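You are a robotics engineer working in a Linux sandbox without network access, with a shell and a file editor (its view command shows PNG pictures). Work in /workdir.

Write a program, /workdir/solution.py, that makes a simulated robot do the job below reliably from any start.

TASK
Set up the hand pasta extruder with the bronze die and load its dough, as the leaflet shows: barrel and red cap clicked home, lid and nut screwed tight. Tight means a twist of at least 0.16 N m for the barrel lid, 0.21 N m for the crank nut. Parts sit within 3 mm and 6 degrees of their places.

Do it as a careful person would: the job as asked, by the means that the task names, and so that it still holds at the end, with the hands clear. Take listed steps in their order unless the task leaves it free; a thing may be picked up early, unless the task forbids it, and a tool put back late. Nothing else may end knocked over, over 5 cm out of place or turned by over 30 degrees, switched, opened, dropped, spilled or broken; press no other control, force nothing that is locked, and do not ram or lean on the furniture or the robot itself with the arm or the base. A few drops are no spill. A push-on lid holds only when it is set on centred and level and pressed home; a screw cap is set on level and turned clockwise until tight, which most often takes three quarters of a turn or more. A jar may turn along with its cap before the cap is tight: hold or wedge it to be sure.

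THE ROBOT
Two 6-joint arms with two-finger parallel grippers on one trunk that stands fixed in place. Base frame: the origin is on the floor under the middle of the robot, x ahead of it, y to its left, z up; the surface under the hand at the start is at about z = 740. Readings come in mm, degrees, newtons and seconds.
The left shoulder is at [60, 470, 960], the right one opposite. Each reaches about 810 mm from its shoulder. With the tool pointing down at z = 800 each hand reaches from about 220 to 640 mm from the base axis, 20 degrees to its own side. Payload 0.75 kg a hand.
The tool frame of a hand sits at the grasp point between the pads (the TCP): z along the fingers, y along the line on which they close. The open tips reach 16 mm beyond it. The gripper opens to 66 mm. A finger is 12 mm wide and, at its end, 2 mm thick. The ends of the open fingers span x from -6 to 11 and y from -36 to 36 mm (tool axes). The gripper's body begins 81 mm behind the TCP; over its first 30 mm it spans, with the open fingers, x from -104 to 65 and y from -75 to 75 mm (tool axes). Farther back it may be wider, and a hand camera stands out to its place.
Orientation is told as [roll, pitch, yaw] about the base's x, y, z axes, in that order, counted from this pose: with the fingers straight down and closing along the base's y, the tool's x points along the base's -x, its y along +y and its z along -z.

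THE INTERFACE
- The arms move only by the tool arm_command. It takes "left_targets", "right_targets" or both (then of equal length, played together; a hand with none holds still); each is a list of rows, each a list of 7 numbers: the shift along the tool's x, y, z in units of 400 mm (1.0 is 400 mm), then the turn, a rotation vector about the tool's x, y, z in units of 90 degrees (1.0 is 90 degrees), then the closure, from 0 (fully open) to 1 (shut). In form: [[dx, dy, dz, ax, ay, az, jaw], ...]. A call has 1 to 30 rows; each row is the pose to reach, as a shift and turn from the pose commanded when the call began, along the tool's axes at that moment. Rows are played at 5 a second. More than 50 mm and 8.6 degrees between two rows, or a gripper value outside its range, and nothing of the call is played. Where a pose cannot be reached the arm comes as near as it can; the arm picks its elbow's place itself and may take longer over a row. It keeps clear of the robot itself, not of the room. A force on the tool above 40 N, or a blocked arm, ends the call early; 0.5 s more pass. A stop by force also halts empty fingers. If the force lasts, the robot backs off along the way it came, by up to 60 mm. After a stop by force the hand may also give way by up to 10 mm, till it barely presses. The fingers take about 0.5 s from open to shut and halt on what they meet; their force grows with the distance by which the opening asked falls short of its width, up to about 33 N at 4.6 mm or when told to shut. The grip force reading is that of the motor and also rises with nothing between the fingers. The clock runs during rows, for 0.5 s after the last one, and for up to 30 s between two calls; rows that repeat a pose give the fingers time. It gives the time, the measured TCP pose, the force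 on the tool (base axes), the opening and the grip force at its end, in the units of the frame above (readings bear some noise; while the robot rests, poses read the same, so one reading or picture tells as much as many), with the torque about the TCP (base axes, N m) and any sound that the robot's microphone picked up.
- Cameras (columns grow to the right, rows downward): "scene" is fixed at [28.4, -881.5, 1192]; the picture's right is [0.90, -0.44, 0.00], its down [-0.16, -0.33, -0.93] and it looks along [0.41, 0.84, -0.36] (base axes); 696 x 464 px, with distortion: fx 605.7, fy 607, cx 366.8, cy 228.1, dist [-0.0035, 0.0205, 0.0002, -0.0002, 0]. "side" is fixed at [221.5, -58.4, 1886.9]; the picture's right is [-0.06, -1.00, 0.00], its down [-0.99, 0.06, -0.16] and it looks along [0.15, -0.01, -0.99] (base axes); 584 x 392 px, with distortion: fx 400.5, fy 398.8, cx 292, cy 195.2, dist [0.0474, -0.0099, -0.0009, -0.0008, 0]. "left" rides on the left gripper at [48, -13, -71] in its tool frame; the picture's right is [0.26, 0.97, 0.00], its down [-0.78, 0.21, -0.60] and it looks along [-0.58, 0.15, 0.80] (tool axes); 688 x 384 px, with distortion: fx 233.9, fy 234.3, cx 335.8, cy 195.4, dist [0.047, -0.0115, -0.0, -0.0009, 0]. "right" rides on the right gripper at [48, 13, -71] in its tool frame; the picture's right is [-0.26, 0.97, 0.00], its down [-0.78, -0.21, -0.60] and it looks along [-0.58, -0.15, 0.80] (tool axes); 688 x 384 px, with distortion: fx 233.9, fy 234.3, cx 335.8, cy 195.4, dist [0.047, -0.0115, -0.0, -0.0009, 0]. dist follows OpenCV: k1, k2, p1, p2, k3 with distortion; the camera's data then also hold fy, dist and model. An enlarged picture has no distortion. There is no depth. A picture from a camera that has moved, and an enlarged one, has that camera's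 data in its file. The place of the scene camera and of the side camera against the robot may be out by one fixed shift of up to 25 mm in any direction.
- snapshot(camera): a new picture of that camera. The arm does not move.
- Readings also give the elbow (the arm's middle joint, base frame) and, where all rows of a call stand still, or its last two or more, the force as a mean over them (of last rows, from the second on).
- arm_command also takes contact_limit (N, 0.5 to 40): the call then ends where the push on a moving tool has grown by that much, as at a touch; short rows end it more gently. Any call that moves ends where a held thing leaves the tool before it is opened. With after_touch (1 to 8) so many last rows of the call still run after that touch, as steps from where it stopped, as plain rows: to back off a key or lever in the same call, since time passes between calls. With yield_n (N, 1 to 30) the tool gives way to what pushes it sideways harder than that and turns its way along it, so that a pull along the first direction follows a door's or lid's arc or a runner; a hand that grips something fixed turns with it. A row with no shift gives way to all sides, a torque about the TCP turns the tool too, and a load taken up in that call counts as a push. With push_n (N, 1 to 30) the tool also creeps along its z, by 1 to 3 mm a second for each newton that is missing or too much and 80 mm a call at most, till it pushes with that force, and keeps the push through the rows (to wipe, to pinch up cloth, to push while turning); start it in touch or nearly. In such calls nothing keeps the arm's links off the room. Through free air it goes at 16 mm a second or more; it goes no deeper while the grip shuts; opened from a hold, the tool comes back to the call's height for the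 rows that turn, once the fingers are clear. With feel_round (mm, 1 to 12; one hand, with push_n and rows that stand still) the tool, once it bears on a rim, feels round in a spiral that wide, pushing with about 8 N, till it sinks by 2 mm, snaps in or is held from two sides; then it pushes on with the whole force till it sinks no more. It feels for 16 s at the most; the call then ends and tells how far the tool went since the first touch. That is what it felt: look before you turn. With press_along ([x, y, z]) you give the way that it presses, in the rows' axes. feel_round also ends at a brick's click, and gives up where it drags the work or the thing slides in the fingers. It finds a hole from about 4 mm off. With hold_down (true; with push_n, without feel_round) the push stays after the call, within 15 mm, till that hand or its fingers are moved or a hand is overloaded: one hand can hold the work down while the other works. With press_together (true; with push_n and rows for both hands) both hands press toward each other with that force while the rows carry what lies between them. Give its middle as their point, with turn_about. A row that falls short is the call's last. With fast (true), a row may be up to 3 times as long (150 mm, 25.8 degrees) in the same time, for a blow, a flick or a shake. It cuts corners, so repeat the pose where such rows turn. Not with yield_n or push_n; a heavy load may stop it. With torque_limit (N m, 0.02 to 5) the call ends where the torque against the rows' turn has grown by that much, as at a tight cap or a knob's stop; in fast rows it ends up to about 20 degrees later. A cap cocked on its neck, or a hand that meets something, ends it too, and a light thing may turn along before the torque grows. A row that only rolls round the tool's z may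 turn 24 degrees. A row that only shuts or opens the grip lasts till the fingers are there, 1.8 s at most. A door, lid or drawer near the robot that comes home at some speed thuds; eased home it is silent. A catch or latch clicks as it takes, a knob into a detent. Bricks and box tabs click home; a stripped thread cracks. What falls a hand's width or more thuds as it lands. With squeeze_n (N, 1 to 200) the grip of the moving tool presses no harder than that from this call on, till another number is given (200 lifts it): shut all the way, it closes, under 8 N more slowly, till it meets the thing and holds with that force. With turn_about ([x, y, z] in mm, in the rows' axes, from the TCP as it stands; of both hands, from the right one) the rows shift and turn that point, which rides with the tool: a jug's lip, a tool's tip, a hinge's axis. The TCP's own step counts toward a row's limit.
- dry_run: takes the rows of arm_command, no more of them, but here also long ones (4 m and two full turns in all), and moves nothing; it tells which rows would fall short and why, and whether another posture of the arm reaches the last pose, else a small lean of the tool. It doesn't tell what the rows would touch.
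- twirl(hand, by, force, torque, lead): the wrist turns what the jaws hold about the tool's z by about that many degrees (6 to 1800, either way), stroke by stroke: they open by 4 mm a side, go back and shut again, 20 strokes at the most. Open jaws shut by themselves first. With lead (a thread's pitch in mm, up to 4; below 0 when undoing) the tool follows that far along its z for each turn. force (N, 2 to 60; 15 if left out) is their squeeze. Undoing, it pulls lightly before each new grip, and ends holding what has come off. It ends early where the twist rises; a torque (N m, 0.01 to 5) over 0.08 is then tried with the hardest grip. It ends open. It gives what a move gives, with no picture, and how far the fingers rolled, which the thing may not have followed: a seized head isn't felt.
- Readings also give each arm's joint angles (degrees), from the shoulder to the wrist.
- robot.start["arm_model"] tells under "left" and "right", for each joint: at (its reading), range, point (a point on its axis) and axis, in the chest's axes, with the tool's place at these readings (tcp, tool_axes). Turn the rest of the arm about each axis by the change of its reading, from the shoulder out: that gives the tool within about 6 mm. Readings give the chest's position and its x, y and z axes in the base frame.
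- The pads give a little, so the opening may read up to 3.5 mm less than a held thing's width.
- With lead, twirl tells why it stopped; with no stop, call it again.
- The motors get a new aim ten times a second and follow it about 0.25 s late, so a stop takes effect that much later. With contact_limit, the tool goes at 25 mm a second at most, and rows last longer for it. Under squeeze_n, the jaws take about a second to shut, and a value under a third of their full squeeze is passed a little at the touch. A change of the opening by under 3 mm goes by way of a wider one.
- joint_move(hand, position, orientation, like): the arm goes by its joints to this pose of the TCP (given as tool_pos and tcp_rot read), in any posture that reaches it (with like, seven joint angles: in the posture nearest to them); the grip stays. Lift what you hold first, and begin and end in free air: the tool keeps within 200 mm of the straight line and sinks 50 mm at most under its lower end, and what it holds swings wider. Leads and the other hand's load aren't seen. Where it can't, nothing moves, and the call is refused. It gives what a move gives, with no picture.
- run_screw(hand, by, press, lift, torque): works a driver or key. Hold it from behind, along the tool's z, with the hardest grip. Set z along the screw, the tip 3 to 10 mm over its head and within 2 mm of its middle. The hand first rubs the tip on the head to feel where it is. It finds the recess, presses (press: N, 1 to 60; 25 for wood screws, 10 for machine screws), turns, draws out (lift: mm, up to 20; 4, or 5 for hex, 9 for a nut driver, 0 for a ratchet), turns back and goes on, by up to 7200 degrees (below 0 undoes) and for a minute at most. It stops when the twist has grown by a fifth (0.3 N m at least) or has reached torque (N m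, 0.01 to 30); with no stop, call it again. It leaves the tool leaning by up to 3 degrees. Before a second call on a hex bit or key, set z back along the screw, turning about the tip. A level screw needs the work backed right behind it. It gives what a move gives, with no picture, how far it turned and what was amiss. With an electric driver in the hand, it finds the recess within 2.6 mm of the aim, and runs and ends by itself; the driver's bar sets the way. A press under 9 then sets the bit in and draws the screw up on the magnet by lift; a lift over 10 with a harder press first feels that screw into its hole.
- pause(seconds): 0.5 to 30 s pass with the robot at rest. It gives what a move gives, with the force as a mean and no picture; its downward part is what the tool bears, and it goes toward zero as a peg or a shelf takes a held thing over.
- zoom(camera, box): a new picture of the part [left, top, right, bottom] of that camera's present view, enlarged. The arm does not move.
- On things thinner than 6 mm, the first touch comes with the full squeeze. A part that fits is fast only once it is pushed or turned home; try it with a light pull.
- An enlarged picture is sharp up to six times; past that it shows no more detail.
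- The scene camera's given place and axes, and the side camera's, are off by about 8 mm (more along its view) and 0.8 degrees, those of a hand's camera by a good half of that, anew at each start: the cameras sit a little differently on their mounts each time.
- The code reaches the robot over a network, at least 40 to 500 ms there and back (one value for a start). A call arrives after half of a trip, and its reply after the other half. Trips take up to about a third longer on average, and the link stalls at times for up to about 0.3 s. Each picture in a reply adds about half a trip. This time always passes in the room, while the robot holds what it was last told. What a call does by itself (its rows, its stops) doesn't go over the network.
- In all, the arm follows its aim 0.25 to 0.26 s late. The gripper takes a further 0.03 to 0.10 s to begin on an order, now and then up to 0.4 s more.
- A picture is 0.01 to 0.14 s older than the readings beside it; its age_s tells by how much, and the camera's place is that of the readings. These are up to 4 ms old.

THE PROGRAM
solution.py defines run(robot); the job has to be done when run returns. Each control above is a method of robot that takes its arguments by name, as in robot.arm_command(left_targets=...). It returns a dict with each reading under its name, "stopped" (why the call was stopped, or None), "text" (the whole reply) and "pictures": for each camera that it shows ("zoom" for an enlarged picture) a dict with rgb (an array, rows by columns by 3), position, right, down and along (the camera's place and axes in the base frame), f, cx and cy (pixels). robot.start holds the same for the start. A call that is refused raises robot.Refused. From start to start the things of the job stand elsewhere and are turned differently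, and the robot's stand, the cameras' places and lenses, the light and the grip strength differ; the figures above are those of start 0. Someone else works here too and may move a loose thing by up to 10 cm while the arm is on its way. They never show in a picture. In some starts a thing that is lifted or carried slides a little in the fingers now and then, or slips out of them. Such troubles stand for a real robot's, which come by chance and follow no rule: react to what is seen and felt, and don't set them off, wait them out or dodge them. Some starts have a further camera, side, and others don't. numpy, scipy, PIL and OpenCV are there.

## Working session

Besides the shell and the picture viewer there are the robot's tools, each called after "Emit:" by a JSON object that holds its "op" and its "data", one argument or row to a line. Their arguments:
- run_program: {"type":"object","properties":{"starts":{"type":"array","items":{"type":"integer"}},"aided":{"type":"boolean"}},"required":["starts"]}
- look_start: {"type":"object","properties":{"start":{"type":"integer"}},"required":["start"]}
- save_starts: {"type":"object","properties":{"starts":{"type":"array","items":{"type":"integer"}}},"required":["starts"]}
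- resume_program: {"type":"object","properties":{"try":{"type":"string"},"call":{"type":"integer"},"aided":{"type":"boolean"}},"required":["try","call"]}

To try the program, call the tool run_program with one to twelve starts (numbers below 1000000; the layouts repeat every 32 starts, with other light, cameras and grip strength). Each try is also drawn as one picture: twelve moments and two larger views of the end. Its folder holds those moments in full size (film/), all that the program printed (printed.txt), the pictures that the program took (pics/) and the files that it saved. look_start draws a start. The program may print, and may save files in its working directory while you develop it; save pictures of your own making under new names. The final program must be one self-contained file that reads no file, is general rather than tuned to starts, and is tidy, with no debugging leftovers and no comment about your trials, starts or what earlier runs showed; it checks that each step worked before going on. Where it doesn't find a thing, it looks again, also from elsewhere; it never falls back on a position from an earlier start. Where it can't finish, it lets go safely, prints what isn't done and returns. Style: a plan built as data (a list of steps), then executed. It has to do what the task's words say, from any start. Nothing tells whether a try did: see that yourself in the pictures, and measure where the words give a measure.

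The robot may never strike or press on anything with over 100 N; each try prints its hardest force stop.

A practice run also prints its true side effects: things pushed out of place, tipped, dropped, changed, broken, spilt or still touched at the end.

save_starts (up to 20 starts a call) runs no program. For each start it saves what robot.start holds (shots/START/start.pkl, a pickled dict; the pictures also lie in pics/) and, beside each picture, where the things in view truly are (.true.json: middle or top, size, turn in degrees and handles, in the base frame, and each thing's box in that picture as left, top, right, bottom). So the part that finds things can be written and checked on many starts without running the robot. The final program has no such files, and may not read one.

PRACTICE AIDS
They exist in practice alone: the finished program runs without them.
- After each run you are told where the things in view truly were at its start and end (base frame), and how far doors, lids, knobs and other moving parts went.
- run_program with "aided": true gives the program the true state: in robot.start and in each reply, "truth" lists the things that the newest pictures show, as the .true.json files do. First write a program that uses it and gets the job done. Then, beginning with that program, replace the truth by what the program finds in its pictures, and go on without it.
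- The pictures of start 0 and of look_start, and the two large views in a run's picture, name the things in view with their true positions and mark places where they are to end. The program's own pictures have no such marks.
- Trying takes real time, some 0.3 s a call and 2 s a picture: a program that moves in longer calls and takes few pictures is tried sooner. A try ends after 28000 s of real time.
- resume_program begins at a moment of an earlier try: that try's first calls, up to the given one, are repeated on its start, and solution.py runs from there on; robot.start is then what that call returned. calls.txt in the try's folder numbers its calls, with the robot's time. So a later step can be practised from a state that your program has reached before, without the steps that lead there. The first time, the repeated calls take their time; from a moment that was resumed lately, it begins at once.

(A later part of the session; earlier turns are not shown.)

```bash
cd /workdir && cat src/75_parts_finding.py src/80_handling.py
```

```text
# ---------------------------------------------------------------- finding the parts

LOOSE = ["pan", "die", "first ball", "second ball", "cap", "board", "block", "steel die", "wire arm", "funnel", "nut",
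         "pusher", "barrel", "lid", "crank", "auger"]
SEEN = 0.6    # the share of a model's edges that a close look has to confirm


def doubt(part, across, up, tip, spin):
    """The covariance of a part's pose; a round part is kept from turning about its axis."""
    covariance = loose(across, up, tip, spin)
    if not part.kind.period:
        axis = part.pose[:3, 2]
        keep = np.eye(3) - 0.999 * (np.eye(3) if part.kind is KINDS["ball"] else np.outer(axis, axis))
        covariance[3:, 3:] = keep @ covariance[3:, 3:] @ keep
    return covariance


def at_rest(part):
    """How far off the known pose of a part may be that lies somewhere."""
    return 8, 2, 0.3 if lean(part.pose) < 2 and part.pose[2, 3] < TABLE + 4 else 2, 8


def match(view, part, play, poses, least=SEEN):
    """Fits a part to a view from each of the poses and keeps the best fit. Tells whether the view confirms it."""
    before, fits = part.pose, []
    for pose in poses:
        part.pose = pose
        fit([(view, part)], {part: doubt(part, *play)}, (8, 5, 3, 1.5, 0.8)[play[0] < 5:])
        line = Outline(view, part)
        fits.append((line.support() * min(1, 4 * line.share), part.pose))
    support, pose = max(fits, key=first)
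    part.pose = pose; log('  sight', part.name, gap(before, part.pose), support, len(poses)); show('sight' + part.name, [view], [part])  #dev
    part.pose = pose if support >= least else before
    return support >= least


def sight(hand, part, play):
    """Looks at a part from where the hand is and corrects its pose. Tells whether it was seen there."""
    return match(hand.zoom(part.points, 12), part, play, [part.pose])


def look_at(cell, points, distance, slope, **wishes):
    """Takes the hand on that side to where it sees the points."""
    hand = max(cell.hands, key=lambda hand: own_side(hand, points.mean(0))[1])
    if norm((hand.other.tool.middle - points.mean(0))[:2]) < 330:
        park(hand.other)
    hand.open()
    go(hand, hand.linkage.tool(hand.vantage(points, distance, slope, **wishes)))
    return hand


def sweep(ghost, views, poses, half):
    """Slides a model over the table from each of the poses. Returns the (score, pose) that most edges agree with."""
    steps = np.array(list(itertools.product(*[np.arange(-half, half + 1, 3.0)] * 2, [0])))
    best = (-np.inf, None)
    for pose in poses:
        ghost.pose, total, count = pose, np.zeros(len(steps)), 0.6
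        for view in views:
            line = Outline(view, ghost, 90)
            if len(line.rows) > 3:
                line.project()
                pixels = np.clip(view.project(line.points + steps[:, None])[0] + 0.5, 0, view.size - 1).astype(int)
                facing = np.int32(bearing(line.across) / 22.5 + 8.5) % 8
                total += line.share * view.grain[facing, pixels[..., 1], pixels[..., 0]].mean(1)
                count += line.share
        best = max(best, (total.max() / count / 100, shift(*steps[total.argmax()]) @ pose), key=first)
    return best


class Search:
    """The search for loose things in some wide views of a stretch of the table."""

    def __init__(self, cell, views, middle=None, half=(280, 600)):
        self.cell, self.views, self.palettes = cell, views, [Palette(view, cell["stand"]) for view in views]
        self.middle, self.half = carry(cell["stand"].pose, (30, 0, 0)) if middle is None else middle, np.array(half)
        for thing in list(cell.things):
            self.know(thing)

    def know(self, thing):
        for palette in self.palettes:
            palette.leave_out(thing)
            palette.view.screens += [thing] * (thing not in palette.view.screens)
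        self.cell.note(thing)

    def views_of(self, ghost):
        return sorted(self.views, key=lambda view: -Outline(view, ghost, 30).share / norm(view.eye - ghost.middle))[:6]

    def refine(self, ghost, tip):
        fit([(view, ghost) for view in self.views_of(ghost)], {ghost: doubt(ghost, 5, 3, tip, 6)}, (7, 5, 3), 120)

    def find_leaflet(self):
        leaflet = Part("leaflet", self.cell["stand"].pose @ shift(210))
        leaflet.pose = sweep(leaflet, self.views_of(leaflet)[::2], leaflet.pose @ turn("z", range(-10, 11, 2)), 150)[1]
        self.refine(leaflet, 0.1)
        self.know(leaflet)

    def spots(self, kind, rests, count):
        """Places that have the colour of a thing, the likeliest first."""
        found = [choice for rest in rests for choice in places(kind, rest, self.palettes, self.middle, self.half, count)]
        spots = []
        for _, pose in sorted(found, key=first, reverse=True):
            spot = np.r_[carry(pose, kind.shape.middle)[:2], TABLE]
            if all(norm(spot - other) > 35 for other in spots):
                spots.append(spot)
        return spots[:count]

    def guesses(self, part, rests, spots, half, step=9):
        """Poses near the spots that agree with the views' edges: sure ones at once, the best of the others at last."""
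        ghost, unsure = Part(part.name, part.pose), []
        poses = np.array([turn("z", yaw) @ shift(*-carry(rest, part.shape.middle)[:2]) @ rest for rest in rests
                          for yaw in range(0, 360 if part.kind.period or 1 < lean(rest) < 179 else 1, step)])
        for spot in spots:
            ghost.pose = shift(*spot) @ poses[0]
            score, pose = sweep(ghost, self.views_of(ghost)[::2], shift(*spot) @ poses, half)
            log('  guess', part.name, spot, score, carry(pose, part.shape.middle), lean(pose))  #dev
            if score > 0.3:
                yield pose
            elif score > 0.12:
                unsure.append((score, pose))
        yield from (pose for _, pose in sorted(unsure, key=first, reverse=True)[:3])

    def find(self, part, poses, tip=0.5):
        """Has a close look at each pose until the part is seen there. Tells whether it was."""
        for pose in poses:
            ghost = Part(part.name, pose)
            self.refine(ghost, tip)
            others = [thing for thing in self.cell.things if thing.name not in ("block", "wall")]
            inside = np.any([thing.distance(ghost.points) < 2 for thing in others], 0)
            hits, seen = sum(palette.count(part.kind.colour, ghost.points) for palette in self.palettes)
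            log('  check', part.name, inside.mean(), hits / max(seen, 1))  #dev
            if inside.mean() < 0.55 and hits >= 0.2 * seen:
                if sight(look_at(self.cell, ghost.points, 260, 55), ghost, at_rest(ghost)):
                    part.pose = ghost.pose
                    self.know(part)
                    return True
        return False

    def quickly(self, part):
        rests = part.kind.rests[:3 if part.name in ("barrel", "crank") else 1]
        return self.find(part, self.guesses(part, rests, self.spots(part.kind, rests, 3), 45))

    def thoroughly(self, part, spots=()):
        rests = part.kind.rests
        return self.find(part, self.guesses(part, rests, self.spots(part.kind, rests, 5 - len(spots)) + list(spots), 66))

    def as_leaning(self, part):
        rolls = range(0, part.kind.period or 1, 30)
        rests = [part.kind.lowered(turn("x", tip) @ turn("z", roll)) for tip in (15, 35, 55, 72) for roll in rolls]
        return self.find(part, self.guesses(part, rests, self.spots(part.kind, part.kind.rests, 3), 54, 15), 10)


def survey(cell):
    """Calibrates the arms and finds all that is on the table."""
    search = Search(cell, get_bearings(cell))
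    cell.things.append(Part("wall", cell["stand"].pose @ shift(0, 690)))
    search.find_leaflet()
    cell.missing = [Part(name, cell["stand"].pose) for name in LOOSE]
    for look in (search.quickly, search.thoroughly, search.as_leaning):
        cell.missing = [part for part in list(cell.missing) if not look(part) and part.kind.grips]
    for part in list(cell.missing):
        find_again(cell, part)
    cell.floor = TABLE


def find_again(cell, part):
    """Looks for a missing part round where it was last known, and then all over the table."""
    last, views = np.r_[part.middle[:2], TABLE], []
    for hand in cell.hands:
        hand.rise()
    cell.floor = TABLE + 2 * part.shape.radius
    try:
        area, postures = last + carry(turn("z", ALL_ROUND), [(40, 0, 5), (110, 0, 5)]).reshape(-1, 3), []
        for _ in range(5):
            hand = look_at(cell, area, 320, 65, unlike=postures)
            postures.append(hand.joints)
            views.append(hand.zoom())
        near = Search(cell, views, last, 170)
        on_stand = [last + RAILS * UP] if norm(last - cell["stand"].middle) < 190 else []
        if not near.thoroughly(part, [last] + on_stand):
            far = Search(cell, views + [view for hand in cell.hands for _, view in overlook(hand)])
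            if not (far.thoroughly(part) or near.as_leaning(part)):
                raise Trouble(f"the {part.name} is not found")
    finally:
        cell.floor = TABLE
# ---------------------------------------------------------------- choosing grips

STAND_OFF = 70.0
RETREAT = np.array([shift(z=-back) for back in np.linspace(0, STAND_OFF, 15)])
LIFT = np.array([shift(z=15), shift(z=50)])
IN_HAND = (3, 3, 4, 4)
SLIDES = np.array([shift(x, 0, z) for x in (0, -7, 7) for z in (0, -7, 7)] + list(turn("y", (-36, -24, -12, 12, 24, 36))))
EASY = 9.0    # the effort above which a part had better be set down and taken anew
HARD = 8.0    # the effort at one end of a move above which it is worth making room


def effort(hand, part, pose, way, grip, tools):
    """What it costs to take or leave the part at a pose, for tool poses in its frame; infinite if it cannot be done.

    `way` lists the shifts by which the held part passes on its way from that pose.
    """
    empty = [pose @ tools @ shift(z=-back) for back in (0, 8, 20, 40, STAND_OFF)]
    postures = hand.linkage.joints(np.array(empty + [step @ pose @ tools for step in way]))
    costs = hand.strain(postures).max(0) + (lean(empty[0] @ turn("x", 180)) / 60) ** 2
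    costs[np.ptp(postures, axis=0).max(-1) > 60] = np.inf
    for failure in hand.failures:
        costs += 5 * np.exp(-(((empty[0] - failure) / [0.7, 0.7, 0.7, 30]) ** 2).sum((-1, -2)))
    room, ghost = np.full(costs.shape, 30.0), Part(part.name, pose)
    floor = min(TABLE, ghost.points[:, 2].min())
    for k, batch in enumerate(postures):
        fit_so_far = np.isfinite(costs) & (room > 1)
        if fit_so_far.any():
            free = hand.room(batch[fit_so_far], hand.cell.but(part), grip.opening)
            if k < len(empty):
                free = np.minimum(free, 4 * hand.room(batch[fit_so_far], [ghost], grip.opening, floor) - 1)
            room[fit_so_far] = np.minimum(room[fit_so_far], free)
    return np.where(room > 1, costs + 8 / np.maximum(room, 1), np.inf)


def efforts(cell, part, pose, way, alike=False):
    """The efforts for both hands and all grips; with `alike`, any pose that looks like this one will do."""
    table, period = {}, part.kind.period
    for hand, grip in itertools.product(cell.hands, part.kind.grips):
        twins = part.kind.twins(np.eye(4)) if alike and period else np.eye(4)[None]
        costs = effort(hand, part, pose, way, grip, twins[:, None, None] @ grip.poses).min(0)
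        table[hand, grip] = costs.min(1, keepdims=True) if alike and not period else costs
    return table


def least_of(table):
    return min(costs.min() for costs in table.values())


def cheapest(taking, leaving):
    """The (cost, hand, grip, tool pose) that does best for both ends of a move."""
    choices = []
    for (hand, grip), costs in taking.items():
        costs = costs + leaving[hand, grip] + grip.cost
        best = np.unravel_index(costs.argmin(), costs.shape)
        choices.append((costs[best], hand, grip, grip.poses[best]))
    return min(choices, key=first)


def best_twin(hand, goal, way):
    """Of the poses that look like the goal, the one to which the held part is brought most easily."""
    part = hand.held
    twins = part.kind.twins(np.eye(4))
    costs = effort(hand, part, goal, way, hand.grip, twins @ inv(part.local))
    if np.isinf(costs.min()):
        postures = hand.linkage.joints(goal @ twins @ inv(part.local))
        costs = -np.minimum(hand.room(postures, hand.cell.but(part), hand.grip.opening), hand.linkage.slack(postures))
    return goal @ twins[costs.argmin()]


def free_spots(cell, part, shunned):
    """Roomy places on the table before the stand and to either side of it, where the part can be set down."""
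    front = cell["stand"].pose[0, 3] + TOP_MIDDLE[0] - TOP_HALF[0]
    reach = norm((part.shape.high - part.shape.low)[:2]) / 2
    grid = np.array(list(itertools.product(np.arange(front + reach + 25, 520, 10), np.arange(-450, 451, 10.0))))
    others = np.concatenate([thing.points for thing in cell.things if thing is not part])
    room = cKDTree(others[:, :2]).query(grid)[0] - reach
    for thing in shunned:
        room[norm(grid - thing.middle[:2], axis=1) < thing.shape.radius + reach + 40] = -999
    spots = []
    for wish in ((330, 0), (380, 130), (380, -130), (400, 280), (400, -280)):
        k = (np.minimum(room, 55) - 0.2 * norm(grid - wish, axis=1)).argmax()
        if room[k] > 12 and all(norm(grid[k] - spot) > 50 for spot in spots):
            spots.append(grid[k])
    return spots


def stopover(cell, part, taking, leaving, shunned=()):
    """The (effort, first move, pose) of the best way to the goal by way of a place on the table."""
    best = (np.inf, None, None)
    yaws = np.arange(0, min(part.kind.period, 360) or 1, 45) if part.kind.period != 90 else [0]
    for spot, yaw in itertools.product(free_spots(cell, part, shunned), yaws):
        pose = shift(*spot, TABLE) @ turn("z", yaw) @ shift(*-part.shape.middle[:2])
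        onward = cheapest(efforts(cell, part, pose, LIFT), leaving)[0]
        if onward < best[0]:
            move = cheapest(taking, efforts(cell, part, pose, LIFT, True))
            best = min(best, (move[0] + onward, move, pose), key=first)
        if best[0] < EASY:
            break
    return best


# ---------------------------------------------------------------- handling a part

def close_in(hand, pose, within=2.5):
    """Moves the fingers along their length to a pose, and again with a corrected aim if they miss it."""
    offset = np.zeros(3)
    for attempt in range(3):
        if attempt:
            hand.glide(shift(*offset) @ pose @ shift(z=-25), 8)
        hand.glide(shift(*offset) @ pose, 8)
        miss = gap(hand.tool.pose, pose)[:3]
        log('  close in', miss)  #dev
        if norm(miss) < within + attempt:
            return
        offset += np.clip(0.6 * miss, -2.5, 2.5)
    raise Trouble(f"the {hand.side} hand does not get there")


def grasp(hand, part):
    hand.shut(hand.grip.squeeze)
    if not -5 < hand.width - hand.grip.width < 2.5:
        raise Trouble(f"the {part.name} is not between the fingers")


def take(hand, part, grip, tool, lift):
    """Lifts a part with the tool at a given pose in its frame, unless it is no longer where it was."""
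    planned = part.pose @ tool
    hand.failures.append(planned)
    go(hand, planned @ shift(z=-STAND_OFF))
    hand.open()
    if not sight(hand, part, at_rest(part)):
        hand.cell.note(part, found=False)
        return False
    moved = gap(planned, part.pose @ tool)
    log('take', part.name, hand.side, 'tilt', 180 - lean(tool), 'moved', moved)  #dev
    if norm(moved) < 8:
        hand.engage(grip)
        close_in(hand, part.pose @ tool)
        grasp(hand, part)
        hand.held, part.home = part, part.pose
        part.ride(hand.tool)
        part.local = shift(y=-carry(part.local, grip.place)[1]) @ part.local
        bring(hand, lift @ part.pose)
        check_hold(hand)
    hand.failures.pop()
    return hand.held is part


def bring(hand, pose, pace=8.0, wrench=None):
    """Moves the held part straight to a pose."""
    hand.glide(pose @ inv(hand.held.local), pace, wrench)


def check_hold(hand):
    """Measures how the part sits in the fingers, in which it may have slid or turned."""
    part = hand.held
    view, pads = hand.zoom(part.points, 18), hand.tool.pose @ shift(2, 0, 8)
    slid = pads @ SLIDES @ inv(pads) @ part.pose
    if hand.width < hand.grip.width - 8 or not (match(view, part, IN_HAND, [part.pose], 0.75)
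                                                or match(view, part, IN_HAND, slid)):
        raise Trouble(f"the {part.name} has slipped")


def release(hand):
    """Opens the fingers and draws them back."""
    if hand.held:
        hand.held.ride(None)
    opening, hand.held, hand.grip = hand.grip.opening, None, None
    hand.open(min(max(opening, hand.width + 6), 66))
    poses = hand.tool.pose @ RETREAT
    slack = hand.linkage.slack(hand.linkage.joints(poses))
    hand.glide(poses[np.minimum.accumulate(slack) >= min(slack[0], -2)][-1], 10)


def set_down(hand, pose):
    """Lowers the held part to a pose on the table, even if it cannot be made out in the fingers."""
    part = hand.held
    go(hand, LIFT[-1] @ pose @ inv(part.local))
    with contextlib.suppress(Trouble):
        check_hold(hand)
    bring(hand, shift(z=15) @ pose)
    bring(hand, shift(z=-2) @ pose, 3)
    log('  set down', gap(pose, part.pose))  #dev
    release(hand)
    part.pose = pose


def make_room(cell, part, pose, way, alike=False):
    """The efforts for a part at a pose, after moving off any loose part that bars the way there."""
    def barred():
        table = efforts(cell, part, pose, way, alike)
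        load = carry(way @ pose, part.kind.probes).reshape(-1, 3)
        hit = alike and any(other.distance(load).min() < 6 for other in cell.loose_parts(part))
        return hit or least_of(table) > HARD, table

    bar, table = barred()
    others = cell.loose_parts(Part(part.name, pose))[:3] * int(bar)
    for group in [[other] for other in others] + list(itertools.combinations(others, 2)):
        for other in group:
            cell.note(other, found=False)
        bar = barred()[0]
        for other in group:
            cell.note(other)
        if not bar:
            for other in group:
                set_aside(cell, other, Part(part.name, way[-1] @ pose))
            return barred()[1]
    return table


def set_aside(cell, part, *shunned):
    for _ in range(4):
        if part in cell.missing:
            find_again(cell, part)
        taking = efforts(cell, part, part.pose, LIFT)
        cost, move, pose = stopover(cell, part, taking, dict.fromkeys(taking, 0), [part, *shunned])
        log('aside', part.name, cost)  #dev
        if np.isinf(cost):
            break
        if take(move[1], part, *move[2:], LIFT[-1]):
            return set_down(move[1], best_twin(move[1], pose, LIFT))
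    raise Trouble(f"the {part.name} cannot be moved aside")


def fetch(cell, part, goal, way, lift):
    """Takes up a part in a grip in which it can be brought to the goal. Returns the hand."""
    leaving = make_room(cell, part, goal, way, True)
    for _ in range(8):
        if part in cell.missing:
            find_again(cell, part)
        taking = make_room(cell, part, part.pose, lift)
        move, pose = cheapest(taking, leaving), None
        log('fetch', part.name, move[0])  #dev
        if move[0] > EASY and lift is LIFT or np.isinf(move[0]):
            cost, leg, halfway = stopover(cell, part, taking, leaving)
            log('  stopover', cost, halfway is not None and (halfway[:2, 3], bearing(halfway[:, 0])))  #dev
            if cost < move[0]:
                move, pose, lift = leg, halfway, LIFT
        if np.isinf(move[0]):
            raise Trouble(f"there is no way to grip the {part.name}")
        hand = move[1]
        if take(hand, part, *move[2:], lift[-1]):
            if pose is None:
                return hand
            set_down(hand, best_twin(hand, pose, LIFT))
    raise Trouble(f"the {part.name} could not be taken")


def let_go(hand):
    """Frees a hand after a mishap: what it still holds goes back where it lay, what it has lost is listed as missing."""
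    part = hand.held
    if part:
        with contextlib.suppress(Stopped):
            hand.wait(8)
        if hand.width > 3 or sight(hand, part, IN_HAND):
            set_down(hand, part.home)
        else:
            hand.cell.note(part, found=False)
    if hand.grip:
        release(hand)
```

```bash
cd /workdir && cat src/85_fitting.py
```

```text
# ---------------------------------------------------------------- fitting a part

HOVER = 14.0
CAMERA_DOUBT = loose(0.7, 0.7, 0.15, 0.15)
PLAY = {"barrel": loose(0.15, 0.15, 1, 1), "auger": loose(0.2, 0.15, 0.2, 4), "crank": loose(0.5, 0.3, 2, 3),
        "wire arm": loose(0.2, 0.2, 1, 4)}


def measure(cell, views, part, play, least=0.4):
    """Fits all that is built so far, and one more part, to the views. Returns how well that part is confirmed.

    The fit is discarded if that is less than `least`.
    """
    built = [thing for thing in cell.things if cell["stand"] in thing.chain() or thing is part]
    free = {thing: PLAY[thing.name] for thing in built if thing.name in PLAY}
    free.update({view.camera: CAMERA_DOUBT for view in views})
    free[part] = doubt(part, *play)
    before = {body: body.local for body in free}
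    start = part.pose  #dev
    fit(list(itertools.product(views, built)), free, (4, 2, 1, 0.6))
    outlines = [Outline(view, part) for view in views]
    support = np.average([line.support() for line in outlines], weights=[len(line.rows) + 0.1 for line in outlines])
    log('  measure', part.name, gap(start, part.pose), 'sup', support, f"lean {lean(cell['barrel'].pose):.1f}" if cell['barrel'].rides else ''); show('m' + part.name, views, [part] + [b for b in built if b is not part])  #dev
    if support < least:
        for body, local in before.items():
            body.local = local
    return support


class Put:
    """The step of putting a part on its seat, given in the frame of its base.

    `catches` are the heights over the seat at which it may catch on its way down; `radius` is that of the joint.
    A part that has to click is pressed with each of the `forces` until it does.
    """

    leeway = 2.2

    def __init__(self, part, base, seat, catches, radius, forces=(), way=None):
        self.names, self.seat, self.catches, self.radius, self.forces = (part, base), seat, catches, radius, forces
        self.way = np.array(way or [shift(z=catches[0] / 2), shift(z=catches[0] + 25)])

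    @property
    def goal(self):
        return self.base.pose @ self.seat

    @property
    def height(self):
        return gap(self.goal, self.part.pose)[2]

    def joint(self, height):
        """Points round the place where the part's foot is at a given height."""
        rim = [(self.radius, 0, height + z) for z in (-20, -5, 10, 25)]
        return carry(self.goal @ turn("z", ALL_ROUND[::2]), rim).reshape(-1, 3)

    def __call__(self, cell):
        self.cell, (self.part, self.base) = cell, (cell[name] for name in self.names)
        if self.part in cell.missing:
            self.seek()
        if self.part.rides or self.miss < self.leeway and (not self.forces or "snap" in cell.heard):
            return self.part.ride(self.base)
        self.offer()
        try:
            self.insert()
            self.press()
        except Trouble:
            for step in self.way[self.way[:, 2, 3] > self.height]:
                bring(self.hand, step @ self.goal)
            raise
        release(self.hand)
        self.verify()

    @property
    def miss(self):
        """How far the part is from its seat; two degrees count as a millimetre."""
        twins = self.part.kind.twins(self.goal) if self.part.kind.period else self.goal @ turn("z", range(360))
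        marks = self.part.shape.middle + 28 * np.r_[np.eye(3), -np.eye(3)]
        return norm(carry(twins, marks) - carry(self.part.pose, marks), axis=-1).mean(1).min()

    @property
    def astray(self):
        return norm(gap(self.goal, self.part.pose)[:2])

    def seek(self):
        """Looks for a part that was lost: on its seat, if it was lost near it, else on the table."""
        part = self.part
        if self.astray < 40:
            poses = [self.goal @ shift(z=height) for height in (0, 4, *self.catches)] + [part.pose]
            points = carry(np.array(poses), part.kind.probes).reshape(-1, 3)
            for slope in (40, 60):
                if match(look_at(self.cell, points, 220, slope).zoom(points, 12), part, (3, 5, 10, 10), poses):
                    return self.cell.note(part)
        find_again(self.cell, part)

    def offer(self):
        """Brings the part over its seat, with the other hand's camera looking on."""
        part, there = self.part, self.astray < 15 and self.height > -8
        self.hand = hand = fetch(self.cell, part, self.goal, self.way, np.array([shift(z=3)]) if there else LIFT)
        if there and self.astray < 15:
            self.seat = min(part.kind.twins(self.seat), key=lambda seat: norm(self.base.pose @ seat - part.pose))
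        else:
            self.seat = inv(self.base.pose) @ best_twin(hand, self.goal, self.way)
            go(hand, self.way[-1] @ self.goal @ inv(part.local))
        tool = self.goal @ inv(part.local)
        joint = self.joint(self.catches[-1])
        across = (joint.mean(0) - hand.camera.pose[:3, 3]) * [1, 1, 0]
        ghosts = hand.ghost(tool) + hand.ghost(tool @ shift(z=-STAND_OFF)) + hand.ghost(self.way[0] @ tool)
        hand.other.open()
        hand.other.travel(hand.other.vantage(joint, 200, 20, across, ignore=[part, self.base], avoid=ghosts))
        check_hold(hand)

    def views(self, points):
        """Views of the part and of some points from both hands."""
        hand = self.hand
        views = [looker.zoom(np.r_[self.part.points, points], 8) for looker in (hand, hand.other)]
        if self.part.shape.radius > 45:
            views.append(hand.other.zoom(points, 8))
            views[-1].camera = views[-2].camera
        return views

    def gauge(self):
        """Measures the held part against those that it is to join."""
        views = self.views(np.r_[self.joint(self.height), self.joint(self.catches[-1])])
        if measure(self.cell, views, self.part, IN_HAND, SEEN) < SEEN:
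            check_hold(self.hand)
            measure(self.cell, views, self.part, IN_HAND)

    def insert(self):
        """Lowers the part past each place where it may catch; where it does, lifts it and aims anew."""
        hand, part, offset = self.hand, self.part, np.zeros(3)
        bring(hand, self.goal @ shift(z=self.catches[0] + HOVER), 6)
        for catch in self.catches:
            self.gauge()
            for attempt in range(12):
                if self.height < catch - 2.5:
                    break
                if attempt:
                    bring(hand, shift(*offset) @ self.goal @ shift(z=catch + HOVER), 6)
                    self.gauge()
                bring(hand, shift(*offset) @ self.goal @ shift(z=catch - 9), 3)
                miss = gap(self.goal @ shift(z=self.height), part.pose)
                log('  peck', catch, self.height, miss, 'offset', offset)  #dev
                offset[:2] = np.clip(offset[:2] - 0.5 * miss[:2], -3, 3)
            else:
                raise Trouble(f"the {part.name} does not go on")
        if self.height > 1:
            bring(hand, self.goal @ shift(z=-1), 4)
        log('  down', gap(self.goal, part.pose))  #dev

    def press(self):
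        for force in self.forces:
            if "snap" in self.cell.heard:
                break
            bring(self.hand, self.goal, 3, force * DOWN)
            log('  press', force, gap(self.goal, self.part.pose))  #dev

    def verify(self):
        part = self.part
        part.ride(self.base)
        part.local = self.seat
        support = measure(self.cell, self.views(self.joint(0)), part, (1, 2, 2, 3))
        log('  VERIFY', part.name, gap(self.goal, part.pose), self.miss, support, brief(part.name))  #dev
        if support < 0.5 or self.miss > self.leeway:
            part.ride(None)
            self.cell.note(part, found=bool(support >= 0.5))
            raise Trouble(f"the {part.name} is not on its seat")


class Key(Put):
    """The step of putting the crank on the auger's square, pointing to the left and toward the robot."""

    leeway = 9.0    # it hangs and swings on the square until the nut clamps it

    def offer(self):
        seats = self.base.kind.twins(self.seat)
        self.seat = seats[np.abs(wrap(bearing((self.base.pose @ seats)[:, :, 0]) - 125)).argmin()]
        super().offer()


class Load(Put):
    """The step of letting a ball go in the mouth of the funnel, so that it comes to lie at a given height in the hopper."""

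    def __init__(self, part, height):
        super().__init__(part, "barrel", HOPPER @ shift(z=133), (6,), 26)
        self.rest = HOPPER @ shift(z=height)

    def insert(self):
        self.gauge()
        bring(self.hand, self.goal, 5)

    def loaded(self):
        """Looks down the hopper for the ball."""
        part, last = self.part, self.part.pose
        part.ride(self.base)
        part.local = self.rest
        top = part.points[part.points[:, 2] > part.middle[2]]
        view = look_at(self.cell, top, 200, 90, ignore=[part]).zoom(top, 20)
        there = bool(measure(self.cell, [view], part, (1.5, 2, 0.1, 0.1)) > 0.5)
        log('  VERIFY', part.name, gap(self.base.pose @ self.rest, part.pose), there, true('ball'))  #dev
        self.cell.note(part, there)
        if not there:
            part.ride(None)
            part.pose = last
        return there

    def seek(self):
        if not (self.astray < 40 and self.loaded()):
            find_again(self.cell, self.part)

    def verify(self):
        if not self.loaded():
            raise Trouble(f"the {self.part.name} is not in the hopper")


# ---------------------------------------------------------------- turning things

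def swing(hand, axis, tool, end, pace, **options):
    """Takes the tool, given in the frame `axis`, round that frame's z axis to an angle."""
    start = angle_of(hand, axis, tool, end)
    hand.trace(axis @ turn("z", np.linspace(start, end, 120)) @ tool, abs(end - start) / pace, **options)


def angle_of(hand, axis, tool, near):
    return near + wrap(bearing((inv(axis) @ hand.tool.pose @ inv(tool))[:, 0]) - near)


def workable(hand, path, things, opening):
    """Which postures of a path are in easy reach, clear of the things, and near the one before."""
    fine = hand.linkage.slack(path) > 4
    if fine.any():
        fine[fine] = hand.room(path[fine], things, opening) > 1
    fine[1:] &= ~(np.abs(np.diff(path, axis=0)).max(1) > 20)
    return fine


def lead(cell, part, knob, angle):
    """Takes a swinging part's knob loosely between the left fingers and leads it to an angle on the stand."""
    hand, stand = cell.hands[0], cell["stand"]
    axis = shift(*part.pose[:3, 3]) @ turn("z", bearing(stand.pose[:, 0]))
    start = angle + wrap(bearing((inv(axis) @ part.pose)[:, 0]) - angle)
    angles = np.linspace(start, angle, int(abs(start - angle) / 5) + 2)
    choices = []
    for heading, tilt in itertools.product((0, 165, 180, 195, 210), range(20, 76, 5)):
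        tool = pointing(knob.place, heading, tilt) @ shift(-2, 0, -4)
        paths = [hand.linkage.joints(axis @ turn("z", angles) @ tool @ shift(z=-back)) for back in (0, STAND_OFF)]
        if all(workable(hand, path, cell.but(part), knob.opening).all() for path in paths):
            choices.append((hand.strain(np.array(paths)).max() - tilt / 20 + (wrap(heading, 180) / 25) ** 2, tool))
    if not choices:
        raise Trouble(f"the {part.name} cannot be led round")
    tool = min(choices, key=first)[1]
    log('lead', start, 180 - lean(tool), bearing(tool[:, 2]))  #dev
    go(hand, axis @ turn("z", start) @ tool @ shift(z=-STAND_OFF))
    hand.engage(knob)
    close_in(hand, axis @ turn("z", start) @ tool, 4)
    hand.open(knob.width + 2)
    swing(hand, axis, tool, angle, 3)
    hub = part.rides if part.rides.name in PLAY else part
    hub.local = hub.local @ turn("z", angle - start)


class Screw:
    """The step of screwing the lid down, stroke by stroke. It runs freely for about `run` degrees."""

    FIRM = 0.55    # a reading of the twist in N m that leaves a good margin over the joints' friction

    def __init__(self, part, seat, pitch, run):
        self.name, self.seat, self.pitch, self.run = part, seat, pitch, run

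    def __call__(self, cell):
        self.cell, self.part = cell, cell[self.name]
        part, grip = self.part, self.part.kind.grips[0]
        self.hand, self.tool, low, high = self.prepare()
        hand, middle = self.hand, (low + high) / 2
        log('screw', hand.side, 180 - lean(self.tool), low, high)  #dev
        hand.travel(hand.linkage.joints(self.pose(middle) @ shift(z=-STAND_OFF)))
        hand.engage(grip)
        close_in(hand, self.pose(middle))
        while self.run > 10:
            self.regrip(high)
            angle = min(high - low, self.run)
            self.run -= angle
            try:
                swing(hand, self.axis, self.tool, high - angle, 7, torque_limit=0.45)
            except Stopped:
                self.run = min(self.run, 2 * angle)
            self.sink(angle)
            hand.open(grip.opening)
        self.tighten(low, high)
        swing(hand, self.axis, self.tool, middle, 7)
        release(hand)
        support = measure(cell, [hand.zoom(part.points, 25)], part, (0.1, 1.5, 0.1, 0.1))
        log('  VERIFY', part.name, part.local[2, 3] - self.seat, support, brief(part.name, 'auger', 'barrel'))  #dev
        if support < 0.55 or abs(part.local[2, 3] - self.seat) > 2:
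            raise Trouble(f"the {part.name} is not down")

    def prepare(self):
        stroke = self.best_stroke(self.cell.hands)
        park(stroke[0].other)
        return stroke

    @property
    def axis(self):
        return self.cell["stand"].pose @ shift(z=self.part.pose[2, 3] - TABLE)

    def pose(self, heading):
        return self.axis @ turn("z", heading) @ self.tool

    def sink(self, angle):
        self.part.local = shift(z=max(self.part.local[2, 3] - self.pitch * angle / 360, self.seat))

    def best_stroke(self, hands, avoid=()):
        """The hand, its tool pose and its lowest and highest heading for the best stroke round the part."""
        grip, headings, strokes = self.part.kind.grips[0], np.arange(-150, 151, 2.5), []
        for hand, tool in itertools.product(hands, grip.poses[(TILTS >= 30) & (TILTS <= 90), 0]):
            path = hand.linkage.joints(self.axis @ turn("z", headings) @ tool)
            fine = workable(hand, path, self.cell.but(self.part) + list(avoid), grip.opening)
            for low, high in np.flatnonzero(np.diff(np.r_[False, fine, False])).reshape(-1, 2) - [0, 1]:
                way_in = self.axis @ turn("z", headings[(low + high) // 2]) @ tool @ RETREAT
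                if workable(hand, hand.linkage.joints(way_in), self.cell.but(self.part), grip.opening).all():
                    worth = min(headings[high] - headings[low], 120) + lean(tool) / 4
                    strokes.append((worth, hand, tool, headings[low], headings[high]))
        if not strokes:
            raise Trouble(f"the {self.name} is out of reach")
        return max(strokes, key=first)[1:]

    def regrip(self, heading):
        """Swings the open fingers round to a heading and shuts them on the part where it is seen."""
        hand, part = self.hand, self.part
        swing(hand, self.axis, self.tool, heading, 7)
        if measure(self.cell, [hand.zoom(part.points, 20)], part, (0.05, 0.1, 0.1, 0.1)) < 0.5:
            raise Trouble(f"the {part.name} is not on its thread")
        pose = shift(*(part.pose - self.axis)[:2, 3]) @ self.pose(heading)
        log('  stroke', self.run, gap(pose, hand.tool.pose)[:3], brief(part.name, 'auger'))  #dev
        if norm(gap(hand.tool.pose, pose)[:3]) > 3:
            hand.glide(pose @ shift(z=-20))
            close_in(hand, pose, 3)
        grasp(hand, part)

    def tighten(self, low, high):
        """Turns on by small steps until the twist is firm."""
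        hand = self.hand
        for _ in range(int(600 / (high - low))):
            self.regrip(high)
            for heading in np.arange(high - 4, low, -4):
                hand.glide(self.pose(heading))
                self.sink(4)
                hand.zoom(); log('  tighten', heading, hand.reply['torque'][2], hand.width, brief(self.name))  #dev
                if hand.reply["torque"][2] > self.FIRM:
                    return hand.open(hand.grip.opening)
            hand.open(hand.grip.opening)
        raise Trouble(f"the {self.name} does not get tight")


class ScrewNut(Screw):
    """The step of screwing the nut down while the other hand keeps the crank, and so the auger, from turning."""

    STIFF = 0.12    # N m; from this twist on it is some 100 degrees to the thread's end

    def __call__(self, cell):
        super().__call__(cell)
        release(self.hand.other)

    def prepare(self):
        left, right = self.cell.hands
        lead(self.cell, self.cell["crank"], CRANK_KNOB, CRANK_END + 3)
        return self.best_stroke([right], left.bodies)

    def tighten(self, low, high):
        """Turns on to the thread's end, where the fingers slide on the nut.

        The twist is told by how far the crank pushes the other hand aside. The turning hand pushes back
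        with the same force, so that the barrel is not levered out of its ring.
        """
        hand, holder, crank = self.hand, self.hand.other, self.cell["crank"]
        rest, push = holder.tool.pose, -crank.pose[:3, 1]
        high = min(high, bearing(crank.pose[:, 0]) + 15)
        low, stiff = max(low, high - 55), 0
        for _ in range(int(900 / (high - low))):
            self.regrip(high)
            force = 0.0
            for heading in np.arange(high - 9, low, -9):
                hand.glide(shift(*hand.softness @ push * force) @ self.pose(heading))
                self.sink(9)
                yielded = gap(rest, holder.tool.pose)[:3] @ push / (push @ holder.softness @ push)
                force = np.clip(yielded + min(2 * yielded, 0.8), 0, 4)
                stiff += 9 * (force * HANDLE[0, 3] / 1000 > self.STIFF)
                hand.cell.robot.zoom(camera='scene',box=[0,0,696,464]); log('  tighten', heading, force * .086, stiff, hand.reply['torque'][2], hand.width, brief(self.name, 'auger'))  #dev
                if hand.width < hand.grip.width - 2.2:
                    break
            hand.glide(self.pose(heading + 3 * force))
            hand.open(hand.grip.opening)
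            if stiff > 170:
                return
        raise Trouble("the nut does not get tight")


CRANK_KNOB, CRANK_END = Grip((86.5, 0, 42), 21.8, play=12), 90.0
WIRE_KNOB, WIRE_END = Grip((134.6, 0, 12), 14.8, play=10), 164.5
```

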